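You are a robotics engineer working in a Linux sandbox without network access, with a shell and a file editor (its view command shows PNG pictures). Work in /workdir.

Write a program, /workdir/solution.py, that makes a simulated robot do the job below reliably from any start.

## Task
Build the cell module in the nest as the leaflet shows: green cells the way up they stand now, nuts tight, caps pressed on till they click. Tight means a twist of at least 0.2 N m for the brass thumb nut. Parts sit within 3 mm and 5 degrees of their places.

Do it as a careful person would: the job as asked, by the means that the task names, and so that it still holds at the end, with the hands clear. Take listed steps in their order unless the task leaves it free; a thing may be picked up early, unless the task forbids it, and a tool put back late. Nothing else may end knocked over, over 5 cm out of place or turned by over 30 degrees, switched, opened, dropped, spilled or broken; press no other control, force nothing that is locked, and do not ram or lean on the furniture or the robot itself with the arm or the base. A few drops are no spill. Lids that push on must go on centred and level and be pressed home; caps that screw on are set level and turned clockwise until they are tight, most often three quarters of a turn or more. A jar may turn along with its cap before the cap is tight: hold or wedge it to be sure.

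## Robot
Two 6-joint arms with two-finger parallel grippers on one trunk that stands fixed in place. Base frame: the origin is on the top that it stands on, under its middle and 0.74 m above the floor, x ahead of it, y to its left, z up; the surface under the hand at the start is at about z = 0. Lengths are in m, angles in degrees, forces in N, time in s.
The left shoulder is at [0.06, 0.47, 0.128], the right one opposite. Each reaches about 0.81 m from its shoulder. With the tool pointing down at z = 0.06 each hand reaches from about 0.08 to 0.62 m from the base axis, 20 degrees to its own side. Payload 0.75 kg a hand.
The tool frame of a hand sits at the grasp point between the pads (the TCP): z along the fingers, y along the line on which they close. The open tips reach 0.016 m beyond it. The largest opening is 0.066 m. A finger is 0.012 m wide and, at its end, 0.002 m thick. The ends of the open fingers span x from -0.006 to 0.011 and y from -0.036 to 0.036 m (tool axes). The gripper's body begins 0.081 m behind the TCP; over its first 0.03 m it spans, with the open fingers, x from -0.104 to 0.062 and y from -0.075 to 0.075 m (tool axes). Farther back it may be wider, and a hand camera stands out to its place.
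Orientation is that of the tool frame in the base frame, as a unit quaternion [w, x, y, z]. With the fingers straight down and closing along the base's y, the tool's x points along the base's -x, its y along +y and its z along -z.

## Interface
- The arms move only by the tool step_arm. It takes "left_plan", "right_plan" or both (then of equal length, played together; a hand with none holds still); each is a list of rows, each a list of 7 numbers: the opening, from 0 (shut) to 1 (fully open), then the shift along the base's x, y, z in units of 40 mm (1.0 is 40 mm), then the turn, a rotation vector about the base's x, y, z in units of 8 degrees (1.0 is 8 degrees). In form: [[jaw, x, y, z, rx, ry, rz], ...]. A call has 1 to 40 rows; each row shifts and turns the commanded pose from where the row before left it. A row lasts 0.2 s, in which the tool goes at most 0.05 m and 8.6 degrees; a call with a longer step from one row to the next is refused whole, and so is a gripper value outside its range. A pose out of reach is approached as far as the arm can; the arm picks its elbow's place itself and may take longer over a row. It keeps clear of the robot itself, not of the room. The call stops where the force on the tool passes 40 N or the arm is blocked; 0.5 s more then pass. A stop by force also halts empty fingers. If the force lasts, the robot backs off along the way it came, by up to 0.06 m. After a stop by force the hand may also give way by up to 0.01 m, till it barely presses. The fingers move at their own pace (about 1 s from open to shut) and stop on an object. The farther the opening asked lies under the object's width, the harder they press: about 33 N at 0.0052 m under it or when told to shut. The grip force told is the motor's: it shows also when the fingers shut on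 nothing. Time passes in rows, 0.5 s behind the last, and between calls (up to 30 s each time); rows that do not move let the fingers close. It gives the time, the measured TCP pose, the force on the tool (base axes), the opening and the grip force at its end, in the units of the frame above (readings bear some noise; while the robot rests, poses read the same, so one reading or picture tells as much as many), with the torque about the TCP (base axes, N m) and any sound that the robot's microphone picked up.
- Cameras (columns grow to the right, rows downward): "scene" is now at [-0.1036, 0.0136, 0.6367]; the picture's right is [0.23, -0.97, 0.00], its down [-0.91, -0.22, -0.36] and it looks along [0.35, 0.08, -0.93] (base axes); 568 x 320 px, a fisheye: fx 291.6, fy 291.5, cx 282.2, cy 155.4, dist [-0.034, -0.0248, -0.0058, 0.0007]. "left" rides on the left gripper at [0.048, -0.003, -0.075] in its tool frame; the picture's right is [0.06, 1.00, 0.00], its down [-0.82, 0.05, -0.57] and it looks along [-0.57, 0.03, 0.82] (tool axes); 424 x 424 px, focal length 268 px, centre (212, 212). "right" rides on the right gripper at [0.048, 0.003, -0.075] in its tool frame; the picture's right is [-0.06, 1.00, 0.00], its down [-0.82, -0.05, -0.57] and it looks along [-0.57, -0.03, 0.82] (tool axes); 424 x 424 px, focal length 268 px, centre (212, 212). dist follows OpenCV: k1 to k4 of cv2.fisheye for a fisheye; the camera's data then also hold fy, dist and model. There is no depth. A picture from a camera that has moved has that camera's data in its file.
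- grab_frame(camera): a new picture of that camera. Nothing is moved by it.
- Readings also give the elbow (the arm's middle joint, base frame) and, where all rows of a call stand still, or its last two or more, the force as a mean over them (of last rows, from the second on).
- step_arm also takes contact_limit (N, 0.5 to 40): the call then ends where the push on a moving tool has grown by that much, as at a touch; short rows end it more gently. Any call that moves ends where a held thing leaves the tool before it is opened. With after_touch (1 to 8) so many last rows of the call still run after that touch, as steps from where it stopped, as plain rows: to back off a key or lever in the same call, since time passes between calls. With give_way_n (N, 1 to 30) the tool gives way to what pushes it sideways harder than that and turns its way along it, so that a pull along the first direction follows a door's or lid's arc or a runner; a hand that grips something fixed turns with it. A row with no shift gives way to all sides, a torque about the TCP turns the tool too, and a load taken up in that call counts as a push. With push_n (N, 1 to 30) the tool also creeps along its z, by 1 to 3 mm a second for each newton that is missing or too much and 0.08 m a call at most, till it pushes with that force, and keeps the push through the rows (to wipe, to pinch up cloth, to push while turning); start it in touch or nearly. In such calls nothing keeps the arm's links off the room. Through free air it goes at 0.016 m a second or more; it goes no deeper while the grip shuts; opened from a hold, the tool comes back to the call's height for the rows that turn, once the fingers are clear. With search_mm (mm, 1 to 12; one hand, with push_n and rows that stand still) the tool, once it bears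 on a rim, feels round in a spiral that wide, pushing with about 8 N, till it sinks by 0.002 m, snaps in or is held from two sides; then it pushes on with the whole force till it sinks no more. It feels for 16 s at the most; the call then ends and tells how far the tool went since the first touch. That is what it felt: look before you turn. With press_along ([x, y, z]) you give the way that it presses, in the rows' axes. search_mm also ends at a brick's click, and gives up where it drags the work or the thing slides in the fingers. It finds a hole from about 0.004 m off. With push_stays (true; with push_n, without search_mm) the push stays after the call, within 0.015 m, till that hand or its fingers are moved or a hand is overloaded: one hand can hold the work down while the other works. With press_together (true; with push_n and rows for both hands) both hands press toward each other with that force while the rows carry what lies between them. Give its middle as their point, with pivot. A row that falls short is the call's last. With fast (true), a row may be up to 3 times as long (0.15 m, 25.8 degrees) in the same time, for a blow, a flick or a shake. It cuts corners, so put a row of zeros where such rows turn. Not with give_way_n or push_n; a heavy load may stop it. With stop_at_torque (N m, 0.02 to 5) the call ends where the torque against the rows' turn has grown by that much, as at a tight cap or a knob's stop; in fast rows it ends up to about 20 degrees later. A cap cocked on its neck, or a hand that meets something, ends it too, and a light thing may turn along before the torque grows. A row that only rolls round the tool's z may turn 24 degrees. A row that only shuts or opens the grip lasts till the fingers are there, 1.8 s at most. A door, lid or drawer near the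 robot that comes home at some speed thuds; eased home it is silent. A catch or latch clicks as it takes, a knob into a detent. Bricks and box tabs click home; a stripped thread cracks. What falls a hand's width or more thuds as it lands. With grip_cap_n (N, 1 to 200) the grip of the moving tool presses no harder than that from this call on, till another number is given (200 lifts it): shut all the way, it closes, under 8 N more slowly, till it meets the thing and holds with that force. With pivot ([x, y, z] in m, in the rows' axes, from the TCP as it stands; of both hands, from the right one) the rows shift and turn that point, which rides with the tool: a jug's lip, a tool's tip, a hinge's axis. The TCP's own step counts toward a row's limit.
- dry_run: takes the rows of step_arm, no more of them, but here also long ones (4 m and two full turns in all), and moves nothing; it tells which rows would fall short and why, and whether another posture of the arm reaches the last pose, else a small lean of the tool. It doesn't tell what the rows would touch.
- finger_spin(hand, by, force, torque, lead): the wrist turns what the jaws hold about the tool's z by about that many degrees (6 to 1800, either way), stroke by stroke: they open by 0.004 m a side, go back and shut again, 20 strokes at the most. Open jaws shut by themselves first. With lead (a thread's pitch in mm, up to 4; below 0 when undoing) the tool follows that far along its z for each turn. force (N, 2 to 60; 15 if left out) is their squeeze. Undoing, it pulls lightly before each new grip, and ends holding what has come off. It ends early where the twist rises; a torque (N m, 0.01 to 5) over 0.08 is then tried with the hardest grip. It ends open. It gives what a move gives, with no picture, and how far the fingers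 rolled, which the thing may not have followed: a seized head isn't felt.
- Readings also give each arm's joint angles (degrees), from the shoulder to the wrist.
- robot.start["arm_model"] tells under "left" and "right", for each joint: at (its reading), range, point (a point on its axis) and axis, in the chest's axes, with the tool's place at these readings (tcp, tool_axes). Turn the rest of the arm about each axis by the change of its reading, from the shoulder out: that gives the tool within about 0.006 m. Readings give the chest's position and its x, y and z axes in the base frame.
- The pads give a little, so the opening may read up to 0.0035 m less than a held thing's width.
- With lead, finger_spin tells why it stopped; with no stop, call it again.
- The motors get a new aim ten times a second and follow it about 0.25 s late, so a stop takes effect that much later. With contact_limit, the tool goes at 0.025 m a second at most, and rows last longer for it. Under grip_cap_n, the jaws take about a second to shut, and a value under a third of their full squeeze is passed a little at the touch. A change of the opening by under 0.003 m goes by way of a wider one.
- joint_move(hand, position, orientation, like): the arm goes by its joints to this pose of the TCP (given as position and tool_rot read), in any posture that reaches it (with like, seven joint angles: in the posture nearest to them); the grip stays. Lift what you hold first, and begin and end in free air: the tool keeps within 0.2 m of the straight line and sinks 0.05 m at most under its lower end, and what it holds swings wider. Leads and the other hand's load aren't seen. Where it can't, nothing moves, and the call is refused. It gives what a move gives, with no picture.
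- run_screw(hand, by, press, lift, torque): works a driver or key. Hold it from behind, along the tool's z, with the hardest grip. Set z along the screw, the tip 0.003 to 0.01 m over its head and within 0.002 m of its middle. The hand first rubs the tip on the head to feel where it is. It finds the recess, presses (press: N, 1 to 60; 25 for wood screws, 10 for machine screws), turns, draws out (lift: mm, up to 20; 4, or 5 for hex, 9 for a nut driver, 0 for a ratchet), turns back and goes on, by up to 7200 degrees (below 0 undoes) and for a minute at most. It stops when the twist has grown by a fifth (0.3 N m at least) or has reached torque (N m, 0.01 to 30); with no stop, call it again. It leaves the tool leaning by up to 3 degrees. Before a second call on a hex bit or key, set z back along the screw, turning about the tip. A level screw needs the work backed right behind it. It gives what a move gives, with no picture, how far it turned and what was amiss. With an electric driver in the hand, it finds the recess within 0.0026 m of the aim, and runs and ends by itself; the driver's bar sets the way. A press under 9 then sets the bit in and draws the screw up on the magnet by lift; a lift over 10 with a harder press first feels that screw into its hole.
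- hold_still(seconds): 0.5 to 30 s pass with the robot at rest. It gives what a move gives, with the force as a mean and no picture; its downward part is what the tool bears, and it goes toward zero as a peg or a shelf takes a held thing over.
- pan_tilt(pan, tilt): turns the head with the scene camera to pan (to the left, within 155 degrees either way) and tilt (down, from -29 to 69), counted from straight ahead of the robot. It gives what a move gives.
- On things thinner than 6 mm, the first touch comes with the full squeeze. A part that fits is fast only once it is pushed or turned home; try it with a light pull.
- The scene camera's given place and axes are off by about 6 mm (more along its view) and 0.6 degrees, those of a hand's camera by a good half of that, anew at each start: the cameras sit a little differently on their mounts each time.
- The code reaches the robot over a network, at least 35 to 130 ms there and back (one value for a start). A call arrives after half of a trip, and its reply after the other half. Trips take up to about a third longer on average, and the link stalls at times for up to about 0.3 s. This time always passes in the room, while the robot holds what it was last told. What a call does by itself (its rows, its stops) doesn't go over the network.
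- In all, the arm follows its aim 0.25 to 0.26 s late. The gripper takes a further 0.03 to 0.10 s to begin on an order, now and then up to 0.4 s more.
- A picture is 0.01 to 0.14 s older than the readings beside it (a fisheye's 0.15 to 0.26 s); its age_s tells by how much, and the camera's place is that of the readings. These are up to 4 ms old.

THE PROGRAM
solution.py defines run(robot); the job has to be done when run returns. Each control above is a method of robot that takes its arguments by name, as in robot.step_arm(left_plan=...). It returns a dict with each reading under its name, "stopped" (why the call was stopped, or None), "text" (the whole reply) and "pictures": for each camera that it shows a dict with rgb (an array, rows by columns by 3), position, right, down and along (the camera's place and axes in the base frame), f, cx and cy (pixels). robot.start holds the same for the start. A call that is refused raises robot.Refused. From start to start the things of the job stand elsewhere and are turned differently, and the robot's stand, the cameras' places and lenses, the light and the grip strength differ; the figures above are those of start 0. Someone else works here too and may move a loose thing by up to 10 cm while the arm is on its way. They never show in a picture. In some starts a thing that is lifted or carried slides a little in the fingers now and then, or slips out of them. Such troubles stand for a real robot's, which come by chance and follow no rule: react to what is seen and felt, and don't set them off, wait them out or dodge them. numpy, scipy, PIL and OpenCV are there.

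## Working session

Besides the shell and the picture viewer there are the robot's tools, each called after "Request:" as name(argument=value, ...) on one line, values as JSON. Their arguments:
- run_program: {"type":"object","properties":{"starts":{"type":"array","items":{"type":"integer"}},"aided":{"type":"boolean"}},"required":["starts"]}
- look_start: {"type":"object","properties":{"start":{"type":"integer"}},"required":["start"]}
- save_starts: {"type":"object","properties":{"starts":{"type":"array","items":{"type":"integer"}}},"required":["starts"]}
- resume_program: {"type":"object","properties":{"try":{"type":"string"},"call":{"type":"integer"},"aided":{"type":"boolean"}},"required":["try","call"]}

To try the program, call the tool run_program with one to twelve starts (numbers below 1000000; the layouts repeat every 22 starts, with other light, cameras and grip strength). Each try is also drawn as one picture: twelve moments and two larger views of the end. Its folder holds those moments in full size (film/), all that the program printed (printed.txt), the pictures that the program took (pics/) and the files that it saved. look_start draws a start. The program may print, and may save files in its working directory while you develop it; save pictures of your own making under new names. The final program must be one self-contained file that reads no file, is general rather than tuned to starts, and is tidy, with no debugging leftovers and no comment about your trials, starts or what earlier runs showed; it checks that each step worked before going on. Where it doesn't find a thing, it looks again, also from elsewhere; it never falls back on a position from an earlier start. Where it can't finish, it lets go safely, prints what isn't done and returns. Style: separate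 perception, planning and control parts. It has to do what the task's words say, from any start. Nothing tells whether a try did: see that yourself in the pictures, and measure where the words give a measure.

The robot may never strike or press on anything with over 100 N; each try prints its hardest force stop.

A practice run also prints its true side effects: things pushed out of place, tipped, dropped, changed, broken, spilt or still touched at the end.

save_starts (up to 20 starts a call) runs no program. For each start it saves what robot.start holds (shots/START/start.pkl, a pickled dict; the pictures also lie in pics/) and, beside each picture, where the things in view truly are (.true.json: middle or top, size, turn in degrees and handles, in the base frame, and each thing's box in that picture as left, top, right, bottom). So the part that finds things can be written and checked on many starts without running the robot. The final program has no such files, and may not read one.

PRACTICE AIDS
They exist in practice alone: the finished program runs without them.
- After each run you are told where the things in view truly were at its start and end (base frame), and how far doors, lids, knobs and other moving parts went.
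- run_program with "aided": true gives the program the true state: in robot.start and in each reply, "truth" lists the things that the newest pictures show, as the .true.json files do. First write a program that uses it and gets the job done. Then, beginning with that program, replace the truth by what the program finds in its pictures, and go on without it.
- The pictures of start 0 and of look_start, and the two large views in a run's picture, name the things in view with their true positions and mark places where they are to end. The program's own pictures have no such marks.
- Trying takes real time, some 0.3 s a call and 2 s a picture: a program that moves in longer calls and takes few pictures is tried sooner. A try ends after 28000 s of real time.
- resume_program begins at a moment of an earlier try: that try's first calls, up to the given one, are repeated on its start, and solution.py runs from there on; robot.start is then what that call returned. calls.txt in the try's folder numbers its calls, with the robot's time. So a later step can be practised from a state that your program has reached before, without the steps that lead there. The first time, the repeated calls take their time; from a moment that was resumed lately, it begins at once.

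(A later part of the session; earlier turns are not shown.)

```bash
cd /workdir && ls && ls runs | tail -8 && wc -l src/* dev/*.py && cat runs/016_start6/log.txt && cat runs/016_start1/log.txt
```

```text
build.py
dev
pics
runs
shots
solution.py
src
start0
tmp
012_start12
012_start6
013_start6
014_start6
015_start0
015_start6
016_start1
016_start6
   172 src/10_geometry.py
   239 src/20_shapes.py
   133 src/25_robot.py
   300 src/30_views.py
   188 src/35_finding.py
   112 src/40_bench.py
   304 src/45_planning.py
   122 src/50_control.py
   133 src/60_job.py
    20 dev/an1.py
    43 dev/an2.py
    10 dev/an3.py
    11 dev/an4.py
    19 dev/an5.py
    24 dev/an6.py
    81 dev/ba1.py
   128 dev/ba2.py
    70 dev/ba3.py
    48 dev/base.py
    21 dev/c1.py
    21 dev/c2.py
    45 dev/dbg.py
    46 dev/e2.py
    37 dev/e3.py
    36 dev/e4.py
    72 dev/edges0.py
    12 dev/f1.py
    22 dev/f2.py
    15 dev/f3.py
    16 dev/f4.py
    14 dev/g1.py
    16 dev/g2.py
     9 dev/h1.py
    13 dev/h2.py
    25 dev/kin0.py
    10 dev/l1.py
    94 dev/load.py
    11 dev/m1.py
    23 dev/m2.py
    12 dev/meas.py
    15 dev/mt.py
    14 dev/o1.py
    30 dev/o2.py
    21 dev/p1.py
    21 dev/rec.py
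    34 dev/rect.py
    11 dev/s1.py
    11 dev/s2.py
    18 dev/s3.py
     7 dev/sh.py
  1703 dev/sol.py
    50 dev/trace.py
    18 dev/x_grip.py
    16 dev/x_hyst.py
    38 dev/x_ins.py
    32 dev/x_servo.py
    17 dev/x_survey.py
    17 dev/x_sv.py
  4800 total
[79] missing []
[79] CHECKPOINT  cpu 33
[79] PLAN carrier right 0.06 True [ 211.4 -248.4   -0. ] [  -0.    -0.  -156.3] lean 0 66.0 66.0
[87]   >> step_arm stopped in row 4 (right hand): the held thing left the tool; the commanded pose is now the |  ['stopped in row 4 (right hand): the held thing left the tool; the commanded pose is now the measured one']
[87] picked False 0.64 0.0 [0.74 0.   0.42 0.   0.31 0.  ]
[87] CHECKPOINT  cpu 33
[79] missing []
[79] CHECKPOINT  cpu 31
[79] PLAN carrier right 0.01 True [ 142.8 -121.8    0. ] [ -0.    0.  -48.1] lean 0 66.0 66.0
[87] picked True 0.67 57.5 [-0.52  0.    0.3   0.   -0.05  0.  ]
[89] hover 0.75 moved [-0.55  0.12  0.37 -0.26 -0.59 -0.07] slack [-0.47  0.   -0.24  0.03  0.11 -0.05] off [-0.72  1.42 50.41  0.45  0.31 -0.17]
[91] near 0.77 moved [-0.06  0.05  0.05 -0.12  0.02  0.  ] slack [-0.08  0.    2.11  0.14 -0.   -0.16] off [ 0.42  0.61 24.65 -0.08  0.3  -0.15]
[92]   off [ 0.95 -0.53 16.75 -0.06 -0.14  0.06] [1.6 3.8 1.8]
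[93]   off [-0.25 -1.27 11.82 -0.44  0.13  0.01] [-1.9 -7.1  0.5]
[94]   off [ 0.01 -1.02 10.47 -0.2   0.23 -0.27] [ 8.8 17.3 -1. ]
[95]   >> step_arm stopped in row 5 (right hand): the force on the tool changed by as much as was asked; the  |  ["stopped in row 5 (right hand): the force on the tool changed by as much as was asked; the commanded pose now lies on the row's line, as far along as the tool got"]
[95]   down [-0.1   1.13  1.56  0.13 -0.11 -0.14] [-1.9 -5.5 -2.1]
[96] in 0.81 moved [-0.1   0.14 -0.11 -0.35 -0.18  0.07] slack [ 0.22 -0.37  0.5   0.04  0.1   0.03] off [-0.28  0.63 -0.02  0.21  0.33 -0.02]
[101] after [-0.01  0.06 -0.15  0.02  0.02  0.  ] [0.75]
[101] CHECKPOINT  cpu 34
[101] PLAN cell left 0.00 True [337.5 400.8  -0. ] [  0.  -0. -15.] lean 0 32.4 32.4
[110] picked True 0.68 17.2 [ 0.39  0.   -1.05  0.    0.1   0.  ]
[112] hover 0.68 moved [ 0.16  0.35 -0.24 -0.43 -0.01  0.  ] slack [-0.54 -0.16  0.19  0.   -0.01  0.03] off [-1.1  -0.69 69.52  0.48 -0.32 -0.05]
[114] near 0.68 moved [ 0.06  0.07 -0.24 -0.22 -0.18 -0.  ] slack [-0.69  0.03 -0.03 -0.01 -0.02  0.04] off [ 0.71 -0.22 41.55  0.06 -0.44 -0.  ]
[115]   off [ 0.03 -0.16 33.41  0.24  0.22 -0.06] [-0.1 -0.4  4.3]
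[116]   down [ 0.62  0.04 11.82  0.26  0.12  0.3 ] [ 0.5 -1.   4.7]
[117] in 0.65 moved [ 2.83  0.04  2.18  0.08  4.42 -0.01] slack [-0.51 -0.01  0.17 -0.07  0.06  0.1 ] off [-1.21  2.45  9.85  4.    2.45  0.31]
[119] near 0.60 moved [-3.17  0.07 -0.2  -0.03 -3.24  0.01] slack [-0.68  0.09  0.25  0.02 -0.07  0.01] off [ 2.53 -2.33 36.64 -2.19 -1.56 -0.07]
[120]   off [-0.68  0.15 32.67  0.02 -0.05 -0.19] [-7.3 11.5 -3.3]
[121]   down [-0.25 -0.26 12.67  0.09  0.13  0.02] [ 0.4 -1.5  4.9]
[122] in 0.67 moved [ 1.94 -0.24  0.11  0.26  2.09 -0.03] slack [-0.49  0.1   0.3  -0.05  0.05  0.09] off [-1.42  1.2  12.57  1.7   1.51  0.1 ]
[127] after [-0.82  0.69  0.99 -0.02  0.01  0.  ] [0.31]
[127] CHECKPOINT  cpu 39
[127] PLAN cell left 0.00 True [490.9 217.2   0. ] [ -0.   0. -30.] lean 0 32.4 32.4
[135] picked True 0.63 17.0 [-1.14  0.   -2.7   0.   -0.11  0.  ]
[137] hover 0.68 moved [-0.11 -0.53 -0.21  0.22 -0.38  0.01] slack [-0.3  -0.04  0.27  0.02  0.09  0.07] off [-1.67 -0.71 82.   -0.29  0.38 -0.17]
[139] near 0.64 moved [ 0.06 -0.16 -0.25  0.14 -0.12  0.  ] slack [-0.3   0.26 -0.04 -0.1   0.08 -0.07] off [-0.66 -1.29 41.41 -0.45  0.3   0.09]
[140]   off [ 0.59 -0.19 32.85  0.2   0.18  0.05] [ 0.5 -1.2  3.3]
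[141]   down [ 0.03 -0.53 12.29  0.21  0.12  0.12] [-0.3 -2.   4.6]
[142] in 0.52 moved [ 4.81  0.33  0.51 -0.32  5.33  0.03] slack [ 0.09  0.18  0.4  -0.09  0.18 -0.07] off [-2.12  4.   12.24  5.01  2.57  0.11]
[144] near 0.60 moved [-3.1  -0.15 -0.11  0.11 -3.1  -0.01] slack [ 0.21  0.4   0.4  -0.09  0.21 -0.06] off [ 1.23 -2.65 35.85 -2.18 -1.5  -0.27]
[145]   off [-1.03 -0.27 31.31 -0.01  0.05 -0.11] [-7.6 12.6 -3.3]
[146]   off [ 0.64 -0.49 31.36 -0.02  0.12  0.12] [-6.8 12.1 -2.8]
[147]   off [ 0.77 -0.13 31.17  0.05  0.02  0.14] [  7.2 -11.7   1.5]
[148]   down [-0.1  -0.38 11.89  0.21 -0.06 -0.02] [0.8 0.2 6. ]
[149] in 0.54 moved [ 4.87  0.23  0.27 -0.17  5.34  0.03] slack [ 0.32  0.47  0.38 -0.12  0.22 -0.05] off [-2.15  3.92 11.49  4.91  2.44 -0.01]
[151] near 0.67 moved [-3.17 -0.05 -0.07 -0.06 -3.28 -0.  ] slack [ 0.24  0.25  0.39 -0.11  0.23 -0.11] off [ 1.07 -3.75 37.63 -2.32 -1.44 -0.17]
[152]   off [-0.7  -1.09 33.37  0.12 -0.07 -0.34] [-6.5 12.7 -3. ]
[153]   off [-0.6  -1.16 31.13 -0.07  0.22  0.03] [  5.8 -13.    0.5]
[154]   off [ 0.91 -0.09 29.07 -0.12  0.21  0.37] [  6.8 -14.5   0.1]
[155]   >> step_arm stopped in row 5 (left hand): the force on the tool changed by as much as was asked; the c |  ["stopped in row 5 (left hand): the force on the tool changed by as much as was asked; the commanded pose now lies on the row's line, as far along as the tool got"]
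[155]   down [ 1.26 -0.14 26.86 -0.18 -0.17  0.03] [-6.2 10.9 -3. ]
[156] in 0.62 moved [ 1.84  0.54 -0.27 -0.49  2.17  0.07] slack [ 0.22  0.48  0.81 -0.14  0.2  -0.1 ] off [ 1.    1.88 27.46  1.93  0.44 -0.  ]
[156] CHECKPOINT  cpu 43
```

```bash
cd /workdir && cat src/10_geometry.py src/20_shapes.py src/25_robot.py
```

```text
"""Builds the cell module in its nest with two arms.

The file has five parts: geometry, the shapes of the things, perception, planning, and control
with the job itself. Lengths are in millimetres and angles in degrees; only the calls to the
robot use metres. A pose is a 4 x 4 matrix.
"""
import copy
import functools
import itertools
import math

import cv2
import numpy as np
from scipy.linalg import block_diag
from scipy.spatial import ConvexHull
from scipy.spatial.transform import Rotation

# ======================================================================================
# Geometry
# ======================================================================================

X, Y, Z = np.eye(3)


def length(v):
    return np.sqrt(np.sum(np.square(v), axis=-1))


def unit(v):
    return v / np.maximum(length(v), 1e-9)[..., None]


def dot(a, b):
    return np.sum(a * b, axis=-1)


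def ramp(value, low, high):
    """0 at low, 1 at high, and linear between."""
    return np.clip((value - low) / (high - low), 0, 1)


def angle_between(a, b):
    return np.degrees(np.arccos(np.clip(dot(unit(a), unit(b)), -1, 1)))


def turn(vector):
    """The rotation matrix of a rotation vector."""
    return cv2.Rodrigues(np.radians(np.asarray(vector, float)))[0]


def turn_vector(matrix):
    sine = (matrix - matrix.T)[[2, 0, 1], [1, 2, 0]] / 2
    angle = math.degrees(math.atan2(length(sine), (np.trace(matrix) - 1) / 2))
    return unit(sine) * angle if angle < 170 else Rotation.from_matrix(matrix).as_rotvec(degrees=True)


def turn_onto(a, b):
    """The smallest rotation that takes direction a to direction b."""
    axis = np.cross(a, b)
    if length(axis) < 1e-6:
        axis = np.cross(a, X if abs(a[0]) < 0.7 else Y)
    return turn(unit(axis) * angle_between(a, b))


def frame(place=(0, 0, 0), axes=None):
    pose = np.eye(4)
    pose[:3, 3] = place
    if axes is not None:
        pose[:3, :3] = axes
    return pose


def level(x, y, z=0.0, yaw=0.0):
    return frame((x, y, z), turn(Z * yaw))


def yaw_of(direction):
    return math.degrees(math.atan2(direction[1], direction[0]))


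def inverse(pose):
    return frame(-pose[:3, 3] @ pose[:3, :3], pose[:3, :3].T)


def carry(pose, points):
    return np.asarray(points) @ pose[:3, :3].T + pose[:3, 3]


def shifted(pose, shift):
    return frame(pose[:3, 3] + shift, pose[:3, :3])


def nudged(pose, step):
    """The pose shifted by step[:3] and turned about its own origin by step[3:]."""
    return frame(pose[:3, 3] + step[:3], turn(step[3:]) @ pose[:3, :3])


def step_between(start, end):
    """The step that nudges start onto end."""
    return np.concatenate([end[:3, 3] - start[:3, 3], turn_vector(end[:3, :3] @ start[:3, :3].T)])


class Solid:
    """A convex piece of a thing."""

    FACES = 14

    def __init__(self, corners):
        self.corners = np.array(corners, float)
        planes = np.unique(ConvexHull(self.corners).equations.round(4) + 0.0, axis=0)
        self.planes = planes[np.arange(self.FACES) % len(planes)]
        self.centre = self.corners.mean(0)
        self.radius = length(self.corners - self.centre).max()


def block(xs, ys, zs):
    return Solid(list(itertools.product(xs, ys, zs)))


def slab(long, wide, zs):
    return block((-long / 2, long / 2), (-wide / 2, wide / 2), zs)


def spokes(count):
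    angles = (np.arange(count) + 0.5) * 2 * np.pi / count
    return np.stack([np.cos(angles), np.sin(angles), np.zeros(count)], axis=1)


def drum(radius, zs, x=0.0):
    return Solid(np.vstack([radius * spokes(12) + (x, 0, z) for z in zs]))


class Obstacles:
    """The solids of several things in the base frame, for sight lines and clearances."""

    def __init__(self, things):
        planes, centres, radii = [np.zeros((0, Solid.FACES, 4))], [np.zeros((0, 3))], [[]]
        for thing in things:
            planes.append(thing.shape.planes @ inverse(thing.pose))
            centres.append(carry(thing.pose, thing.shape.centres))
            radii.append(thing.shape.radii)
        self.planes, self.centres, self.radii = map(np.concatenate, (planes, centres, radii))

    def hide(self, eye, points):
        """Tells for each point whether a solid lies between it and the eye."""
        rays = unit(points - eye)
        towards = self.centres - eye
        along = rays @ towards.T
        near = dot(towards, towards) - along ** 2 < self.radii ** 2
        ray, solid = np.nonzero(near & (along - self.radii < length(points - eye)[:, None]))
        planes = self.planes[solid]
        start = planes[..., :3] @ eye + planes[..., 3] + 0.5
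        end = np.einsum("nkj,nj->nk", planes[..., :3], (points - rays)[ray]) + planes[..., 3] + 0.5
        crossing = start / np.where(start == end, 1e-9, start - end)
        enter = np.where(start > 0, np.where(end > 0, 2, crossing), 0).max(1, initial=0)
        leave = np.where(end > 0, np.where(start > 0, -1, crossing), 1).min(1, initial=1)
        hidden = np.zeros(len(points), bool)
        hidden[ray[enter < leave]] = True
        return hidden

    def gaps(self, points, limit=25.0):
        """The distance of each point from the nearest solid, up to the limit."""
        squares = (dot(points, points)[:, None] - 2 * points @ self.centres.T
                   + dot(self.centres, self.centres))
        point, solid = np.nonzero(squares < (self.radii + limit) ** 2)
        planes = self.planes[solid]
        outside = np.einsum("nkj,nj->nk", planes[..., :3], points[point]) + planes[..., 3]
        gaps = np.full(len(points), limit)
        np.minimum.at(gaps, point, outside.max(1, initial=-np.inf))
        return gaps


# ======================================================================================
# The shapes of the things
# ======================================================================================

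# An edge is sought where a mix of red, green and blue falls; "either" takes a rise as well.
HUES = {"light": (1 / 3, 1 / 3, 1 / 3), "dark": (-1 / 3, -1 / 3, -1 / 3),
        "either": (1 / 3, 1 / 3, 1 / 3), "green": (-0.5, 1, -0.5), "blue": (-1, 0, 1),
        "brass": (0.5, 0.5, -1), "copper": (1, 0, -1), "red": (1, -0.5, -0.5)}
HUE_NAMES = list(HUES)
HUE_MIXES = np.array(list(HUES.values()), np.float32)

# The columns of a table of edge samples. A sample is seen while its front face is turned
# towards the camera and its back face away; OUT points to the side where its hue falls.
# A sample with a RADIUS lies on a rod's axis and stands for the rod's left or right side.
POINT, ALONG, OUT, FRONT, BACK = (slice(3 * k, 3 * k + 3) for k in range(5))
HUE, RADIUS, OWNER = 15, 16, 17


def samples(points, along, out, front, back, hue, radius=0.0):
    columns = np.broadcast_arrays(points, along, out, front, back)
    return np.column_stack([*columns, np.tile((HUE_NAMES.index(hue), radius, 0), (len(points), 1))])


def points_along(a, b, spacing):
    count = max(2, round(length(b - a) / spacing))
    return a + (np.arange(count)[:, None] + 0.5) / count * (b - a)


def outline(points, along, one, other, hue):
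    """The edge between two faces, seen while it is on the thing's outline."""
    return np.vstack([samples(points, along, one + other, one, other, hue),
                      samples(points, along, one + other, other, one, hue)])


def slab_outline(long, wide, zs, hue, spacing=6.0):
    half = np.array([long, wide, zs[1] - zs[0]]) / 2
    tables = []
    for along, one, other in ((X, Y, Z), (Y, Z, X), (Z, X, Y)):
        if along @ half > spacing:
            for a, b in itertools.product((-1, 1), repeat=2):
                middle = (a * one + b * other) * half + Z * np.mean(zs)
                points = points_along(middle - along * half, middle + along * half, spacing)
                tables.append(outline(points, along, a * one, b * other, hue))
    return np.vstack(tables)


def top_border(long, wide, z, hue, out=1, wall=0, spacing=6.0):
    """A rectangle on a top face. With a wall that faces outwards (1) or inwards (-1) below
    it, only the sides whose wall is turned away are used."""
    half = np.array([long, wide, 0]) / 2
    tables = []
    for along, side in ((X, Y), (X, -Y), (Y, X), (Y, -X)):
        middle = side * half + Z * z
        points = points_along(middle - along * half, middle + along * half, spacing)
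        tables.append(samples(points, along, out * side, Z, wall * side if wall else -Z, hue))
    return np.vstack(tables)


def ring(centre, radius, hue, out=1, wall=0, face=Z, count=16):
    """A circle on a flat face, with the same options as top_border."""
    radial = spokes(count)
    return samples(centre + radius * radial, np.cross(Z, radial), out * radial, face,
                   wall * radial if wall else -face, hue)


def rim(centre, radius, face, hue, count=20):
    """The rim at the end of a cylinder, seen where it is on the outline."""
    radial = spokes(count)
    return outline(centre + radius * radial, np.cross(Z, radial), face, radial, hue)


def rod(x, radius, zs, hue, spacing=3.0):
    """The two sides of an upright cylinder."""
    points = points_along(np.array([x, 0, zs[0]]), np.array([x, 0, zs[1]]), spacing)
    return np.vstack([samples(points, Z, Z, Z, Z, hue, side * radius) for side in (-1, 1)])


class Shape:
    """Convex solids, a table of edge samples, and the tint by which the thing is known.
    Details are further edges that show only from close by."""

    def __init__(self, solids, edges=(), tint=None, details=()):
        self.solids, self.tint = solids, tint
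        self.edges = np.vstack([np.zeros((0, OWNER + 1)), *edges])
        self.details = np.vstack([self.edges, *details])
        self.planes = np.array([solid.planes for solid in solids])
        self.centres = np.array([solid.centre for solid in solids])
        self.radii = np.array([solid.radius for solid in solids])
        self.corners = np.vstack([solid.corners for solid in solids])
        self.centre = self.centres[0]


class Thing:
    """A shape at a pose. Its origin is the middle of its underside."""

    def __init__(self, name, shape, pose):
        self.name, self.shape, self.pose = name, shape, pose

    @property
    def centre(self):
        return carry(self.pose, self.shape.centre)

    @property
    def corners(self):
        return carry(self.pose, self.shape.corners)

    @property
    def tilt(self):
        return angle_between(self.pose[:3, 2], Z)

    def at(self, pose):
        return Thing(self.name, self.shape, pose)


NEST_FLOOR, NEST_TOP = 12.0, 22.0
CARRIER_LONG, CARRIER_WIDE, CARRIER_TOP, POCKET_FLOOR = 190.0, 58.0, 30.0, 4.0
STUD_X, STUD_SHOULDER, STUD_TOP = 84.0, 59.0, 85.0
PLATE_TOP, PIN_X, PIN_TOP = 10.0, 12.0, 17.0
CELL_RADIUS, CELL_TOP = 9.2, 65.0
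BAR_LONG, BAR_WIDE, BAR_TOP = 92.0, 22.0, 3.0
BAR_STUD_X, BAR_PIN_X, POST_X, POST_RADIUS, POST_FOOT, POST_TOP = 35.0, -37.0, -13.0, 5.0, 7.0, 21.0
NUT_RADIUS, NUT_TOP = 13.0, 13.0
CAP_RADIUS, CAP_TOP = 8.8, 18.5
POCKETS = [((k - 2.5) * 22.0 + row * 5.5, row * 12.5) for row in (1, -1) for k in range(6)]


def nest_shape():
    walls = [block((-106, 106), (side * 30, side * 40), (NEST_FLOOR, NEST_TOP)) for side in (-1, 1)]
    ends = [block((side * 96, side * 106), (-40, 40), (NEST_FLOOR, NEST_TOP)) for side in (-1, 1)]
    return Shape([slab(250, 105, (0, NEST_FLOOR)), *walls, *ends],
                 [top_border(212.4, 80.2, NEST_TOP, "light", wall=1),
                  top_border(192.2, 60.5, NEST_TOP, "light", out=-1, wall=-1),
                  top_border(250.5, 105.1, 11.5, "either", wall=1)], "grey")


def rest_shape():
    ribs = [block((x - 4, x + 4), (-40, 40), (6, 14)) for x in (-73, -1)]
    return Shape([slab(250, 90, (0, 6)), *ribs], [slab_outline(250.9, 90.7, (0, 5.8), "blue")], "blue")


def leaflet_shape():
    """The leaning board with the leaflet. Its origin is the middle of its front foot."""
    slope = np.array([0, 0.51, 0.86])
    foot = samples(points_along(-210 * X, 210 * X, 10.0) + Z, X, -Y, Z, -Z, "light")
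    sides = [samples(side * 210 * X + points_along(0 * slope, 60 * slope, 4.0), slope, side * X, Z, -Z, "light")
             for side in (-1, 1)]
    corners = [side * 212 * X + corner for side in (-1, 1) for corner in (0 * Y, 175 * Y, 340 * slope)]
    return Shape([Solid(corners)], [foot, *sides], "grey")


def carrier_shape():
    posts = [drum(6.4, (CARRIER_TOP, STUD_SHOULDER), x) for x in (-STUD_X, STUD_X)]
    studs = [drum(3.0, (STUD_SHOULDER, STUD_TOP), x) for x in (-STUD_X, STUD_X)]
    mouths = [ring(np.array([x, y, CARRIER_TOP]), 10.9, "light", count=12) for x, y in POCKETS]
    return Shape([slab(CARRIER_LONG, CARRIER_WIDE, (0, CARRIER_TOP)), *posts, *studs],
                 [slab_outline(CARRIER_LONG, CARRIER_WIDE, (0, CARRIER_TOP), "dark")], "dark",
                 [mouth[np.abs(mouth[:, OUT] @ X) < 0.9] for mouth in mouths])


def plate_shape():
    pins = [drum(2.0, (PLATE_TOP, PIN_TOP), x) for x in (-PIN_X, PIN_X)]
    return Shape([slab(CARRIER_LONG, CARRIER_WIDE, (0, PLATE_TOP)), *pins],
                 [slab_outline(CARRIER_LONG, CARRIER_WIDE, (0, PLATE_TOP), "dark", 4.0)], "dark")


def cell_shape():
    return Shape([drum(CELL_RADIUS, (0, CELL_TOP))],
                 [rim(0 * Z, CELL_RADIUS, -Z, "green"), rim(CELL_TOP * Z, CELL_RADIUS, Z, "green"),
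                  ring(CELL_TOP * Z, 6.7, "green", out=-1), rod(0, CELL_RADIUS, (3, CELL_TOP - 3), "green")], "green",
                 [rim(0 * Z, CELL_RADIUS, -Z, "green", 32), rim(CELL_TOP * Z, CELL_RADIUS, Z, "either", 24)])


def bar_shape(hue):
    solids = [slab(BAR_LONG, BAR_WIDE, (0, BAR_TOP)), drum(8.0, (BAR_TOP, POST_FOOT), POST_X),
              drum(POST_RADIUS, (POST_FOOT, POST_TOP), POST_X)]
    inside = "light" if hue == "either" else hue
    holes = [ring(np.array([x, 0, BAR_TOP]), radius, inside, out=-1, count=12)
             for x, radius in ((BAR_STUD_X, 3.3), (BAR_PIN_X, 2.4))]
    if hue == "either":
        border = top_border(BAR_LONG, BAR_WIDE, BAR_TOP, hue, spacing=3.0)
    else:
        border = slab_outline(BAR_LONG, BAR_WIDE, (0, BAR_TOP), hue, 3.0)
    post = rim(np.array([POST_X, 0, POST_TOP - 0.7]), POST_RADIUS, Z, "either", 12)
    return Shape(solids, [border, *holes, post, rod(POST_X, POST_RADIUS, (POST_FOOT + 1, POST_TOP - 2), "either")],
                 "grey" if hue == "either" else hue)


def nut_shape():
    ends = ((0 * Z, -Z), (NUT_TOP * Z, Z))
    return Shape([drum(NUT_RADIUS, (0, NUT_TOP))],
                 [rim(end, NUT_RADIUS, face, "brass", 28) for end, face in ends]
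                 + [ring(end, 3.2, "dark", face=face, count=12) for end, face in ends]
                 + [rod(0, NUT_RADIUS, (1, NUT_TOP - 1), "brass")], "brass")


def cap_shape(hue):
    return Shape([drum(CAP_RADIUS, (0, CAP_TOP))],
                 [rim(0 * Z, CAP_RADIUS, -Z, hue), rim((CAP_TOP - 1.2) * Z, CAP_RADIUS, Z, hue),
                  rod(0, CAP_RADIUS, (1, CAP_TOP - 3), hue, 2.0)], hue)


SHAPES = {"nest": nest_shape(), "rest": rest_shape(), "leaflet": leaflet_shape(), "carrier": carrier_shape(),
          "rack": Shape([slab(180, 137, (0, 21))], [slab_outline(178, 135, (0, 20.5), "dark")], "dark"),
          "plate": plate_shape(), "cell": cell_shape(), "nut": nut_shape(),
          "copper bar": bar_shape("copper"), "aluminium bar": bar_shape("either"),
          "red cap": cap_shape("red"), "black cap": cap_shape("dark")}
FIXTURES = ("nest", "rest", "rack", "leaflet")


def make(name, pose):
    return Thing(name, SHAPES[name], pose)


def edge_table(things, close=False):
    """The edge samples of several things in the base frame."""
    tables = []
    for number, thing in enumerate(things):
        table = (thing.shape.details if close else thing.shape.edges).copy()
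        table[:, :HUE] = (table[:, :HUE].reshape(-1, 3) @ thing.pose[:3, :3].T).reshape(-1, HUE)
        table[:, POINT] += thing.pose[:3, 3]
        table[:, OWNER] = number
        tables.append(table)
    return np.vstack(tables)


def facing_edges(table, eye):
    """The samples of a table that are turned towards an eye."""
    sight = eye - table[:, POINT]
    facing = (dot(sight, table[:, FRONT]) > 0.08 * length(sight)) & (dot(sight, table[:, BACK]) < 0)
    towards = sight - dot(sight, table[:, ALONG])[:, None] * table[:, ALONG]
    rods = (table[:, RADIUS] != 0) & (length(towards) > np.maximum(0.12 * length(sight), 1.3 * np.abs(table[:, RADIUS])))
    sides, towards = table[rods], towards[rods]
    share = sides[:, RADIUS, None] / length(towards)[:, None]
    sideways = np.sign(share) * np.cross(sides[:, ALONG], unit(towards))
    sides[:, OUT] = np.abs(share) * unit(towards) + np.sqrt(1 - share ** 2) * sideways
    sides[:, POINT] += np.abs(sides[:, RADIUS, None]) * sides[:, OUT]
    return np.vstack([table[facing], sides])


# ======================================================================================
# The robot's geometry
# ======================================================================================

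HANDS = ("left", "right")
FULL_OPENING = 66.0
UPPER_ARM, FOREARM, WRIST_TO_TOOL = np.array([59.5, 0, 300.0]), 300.0, 200.0
JOINT_LOW = np.array([-175, -104, 2, -175, -105, -175.0])
JOINT_HIGH = np.array([175, 70, 178, 175, 126, 175.0])


def tool_axes(heading, pitch=0.0, roll=0.0):
    """Fingers down, leaning by pitch towards the heading; the camera is on the rear side."""
    return turn(Z * heading) @ turn(-Y * pitch) @ turn(X * roll) @ np.diag([-1.0, 1, -1])


class ArmModel:
    """An arm's kinematics, with the errors that the calibration finds."""

    # Joint offsets (6), the camera's shift and turn on its mount (6), the shoulder's (5).
    ERROR_SPREAD = np.array([1.5, 1, 1, 3, 3, 3, 3, 3, 3, 0.35, 0.35, 0.35, 3, 3, 2, 0.4, 0.4])

    def __init__(self, hand):
        self.hand = hand
        self.side = 1 if hand == "left" else -1
        self.shoulder = np.array([60.0, 470.0 * self.side, 128.0])
        self.mount = np.eye(4)
        self.errors = np.zeros(len(self.ERROR_SPREAD))

    def links(self, joints):
        """The nominal poses of upper arm, forearm and tool."""
        upper = frame(self.shoulder, turn(-self.side * Z * joints[0]) @ turn(Y * joints[1]))
        fore = upper @ frame(UPPER_ARM, turn(Y * joints[2]))
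        wrist = (turn(-self.side * Z * joints[3]) @ turn(Y * joints[4])
                 @ turn(-self.side * Z * joints[5]))
        return upper, fore, fore @ frame(FOREARM * Z + WRIST_TO_TOOL * wrist[:, 2], wrist)

    def nominal(self, joints):
        return self.links(joints)[2]

    def body(self, joints, opening):
        """The arm's moving parts as things."""
        shapes = (UPPER_ARM_SHAPE, FOREARM_SHAPE, hand_shape(round(opening)))
        return [Thing("arm", shape, self.stand(self.errors) @ pose)
                for shape, pose in zip(shapes, self.links(joints + self.errors[:6]))]

    def jacobian(self, joints):
        """The tool's shift and turn for one degree of each joint."""
        pose = self.nominal(joints)
        changes = np.array([self.nominal(joints + change) - pose for change in 1e-4 * np.eye(6)]) / 1e-4
        spins = changes[:, :3, :3] @ pose[:3, :3].T
        return np.vstack([changes[:, :3, 3].T, np.degrees(spins[:, [2, 0, 1], [1, 2, 0]]).T])

    def stand(self, errors):
        return nudged(frame(self.shoulder), np.append(errors[12:], 0)) @ frame(-self.shoulder)

    def tool(self, joints, errors=None):
        """Where the tool truly is at these joint readings."""
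        errors = self.errors if errors is None else errors
        return self.stand(errors) @ self.nominal(joints + errors[:6])

    def camera_in_tool(self, errors=None):
        return nudged(self.mount, (self.errors if errors is None else errors)[6:12])

    def camera(self, joints, errors=None):
        return self.tool(joints, errors) @ self.camera_in_tool(errors)

    def effects(self, joints):
        """How the camera is nudged by one unit of each error."""
        camera = self.camera(joints)
        return np.transpose([step_between(camera, self.camera(joints, self.errors + change))
                             for change in 0.01 * np.eye(len(self.errors))]) / 0.01

    def nominal_joints(self, poses):
        """Joint angles for a stack of nominal tool poses; NaN where they are out of reach."""
        axes = poses[..., :3, :3]
        wrist = poses[..., :3, 3] - WRIST_TO_TOOL * axes[..., 2] - self.shoulder
        upper, crook = length(UPPER_ARM), math.atan2(UPPER_ARM[0], UPPER_ARM[2])
        cosine = (dot(wrist, wrist) - upper ** 2 - FOREARM ** 2) / (2 * upper * FOREARM)
        bend = np.arccos(np.where(np.abs(cosine) < 1, cosine, np.nan))
        swing = np.arctan2(wrist[..., 1], wrist[..., 0])
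        lean = (np.arctan2(length(wrist[..., :2]), wrist[..., 2])
                - np.arctan2(FOREARM * np.sin(bend), upper + FOREARM * np.cos(bend)))
        outward = np.stack([np.cos(swing), np.sin(swing), 0 * swing], axis=-1)
        sine, cosine = np.sin(lean + bend)[..., None], np.cos(lean + bend)[..., None]
        fore = np.stack([cosine * outward - sine * Z, np.cross(Z, outward),
                         sine * outward + cosine * Z], axis=-2)
        rest = fore @ axes
        return np.degrees(np.stack([
            -self.side * swing, lean - crook, bend + crook,
            -self.side * np.arctan2(rest[..., 1, 2], rest[..., 0, 2]),
            np.arccos(np.clip(rest[..., 2, 2], -1, 1)),
            -self.side * np.arctan2(rest[..., 2, 1], -rest[..., 2, 0])], axis=-1))

    def joints(self, poses):
        """The joint readings at which the tool is truly at these poses."""
        return self.nominal_joints(inverse(self.stand(self.errors)) @ poses) - self.errors[:6]

    def reaches(self, poses):
        """Whether the poses can be held with the arm clearly bent and off its joint limits."""
        joints = self.joints(poses)
        within = (joints > JOINT_LOW + 4) & (joints < JOINT_HIGH - 4)
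        return within.all(-1) & (joints[..., 2] > 28) & (joints[..., 4] > 15)


# Sections of a finger: z, its span in x, and its span outwards from the opening.
FINGER = ((16, (-2.5, 7.5), (0, 1.5)), (-30, (-23, 20), (3.2, 24.5)),
          (-50, (-32, 25.4), (4.7, 28)), (-74, (-25, 18), (6.5, 28)))
TIP, PAD_X = FINGER[0][0], 2.5
PALM = [block((-31, 17), (-78, 78), (-97, -73)), block((-43, 20), (-30, 30), (-134, -97)),
        block((-118, -43), (-26, 26), (-138, -97)), block((17, 58), (-12, 12), (-93, -73)),
        block((-45, 45), (-45, 45), (-228, -134))]


@functools.cache
def fingers_shape(opening):
    return Shape([Solid([(x, side * (opening / 2 + y), z) for z, xs, ys in FINGER for x in xs for y in ys])
                  for side in (-1, 1)])


@functools.cache
def hand_shape(opening):
    return Shape([*PALM, *fingers_shape(opening).solids])


UPPER_ARM_SHAPE = Shape([block((-25, 25), (-55, 55), (-30, 325)), block((0, 90), (-55, 55), (265, 335))])
FOREARM_SHAPE = Shape([block((-30, 30), (-50, 50), (-30, 320))])
ARM_STAND = Shape([drum(110, (0, 16)), drum(68, (16, 150)), block((-200, 0), (-50, 50), (0, 75))])
MAST = Shape([drum(52, (0, 65)), drum(40, (65, 112)),
              Solid(np.vstack([20 * spokes(12) + end for end in ((-5, 0, 100), (-140, 0, 500))]))])
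STANDS = [Thing("mast", MAST, np.eye(4)), *(Thing("stand", ARM_STAND, level(60, y)) for y in (-470, 470))]
```

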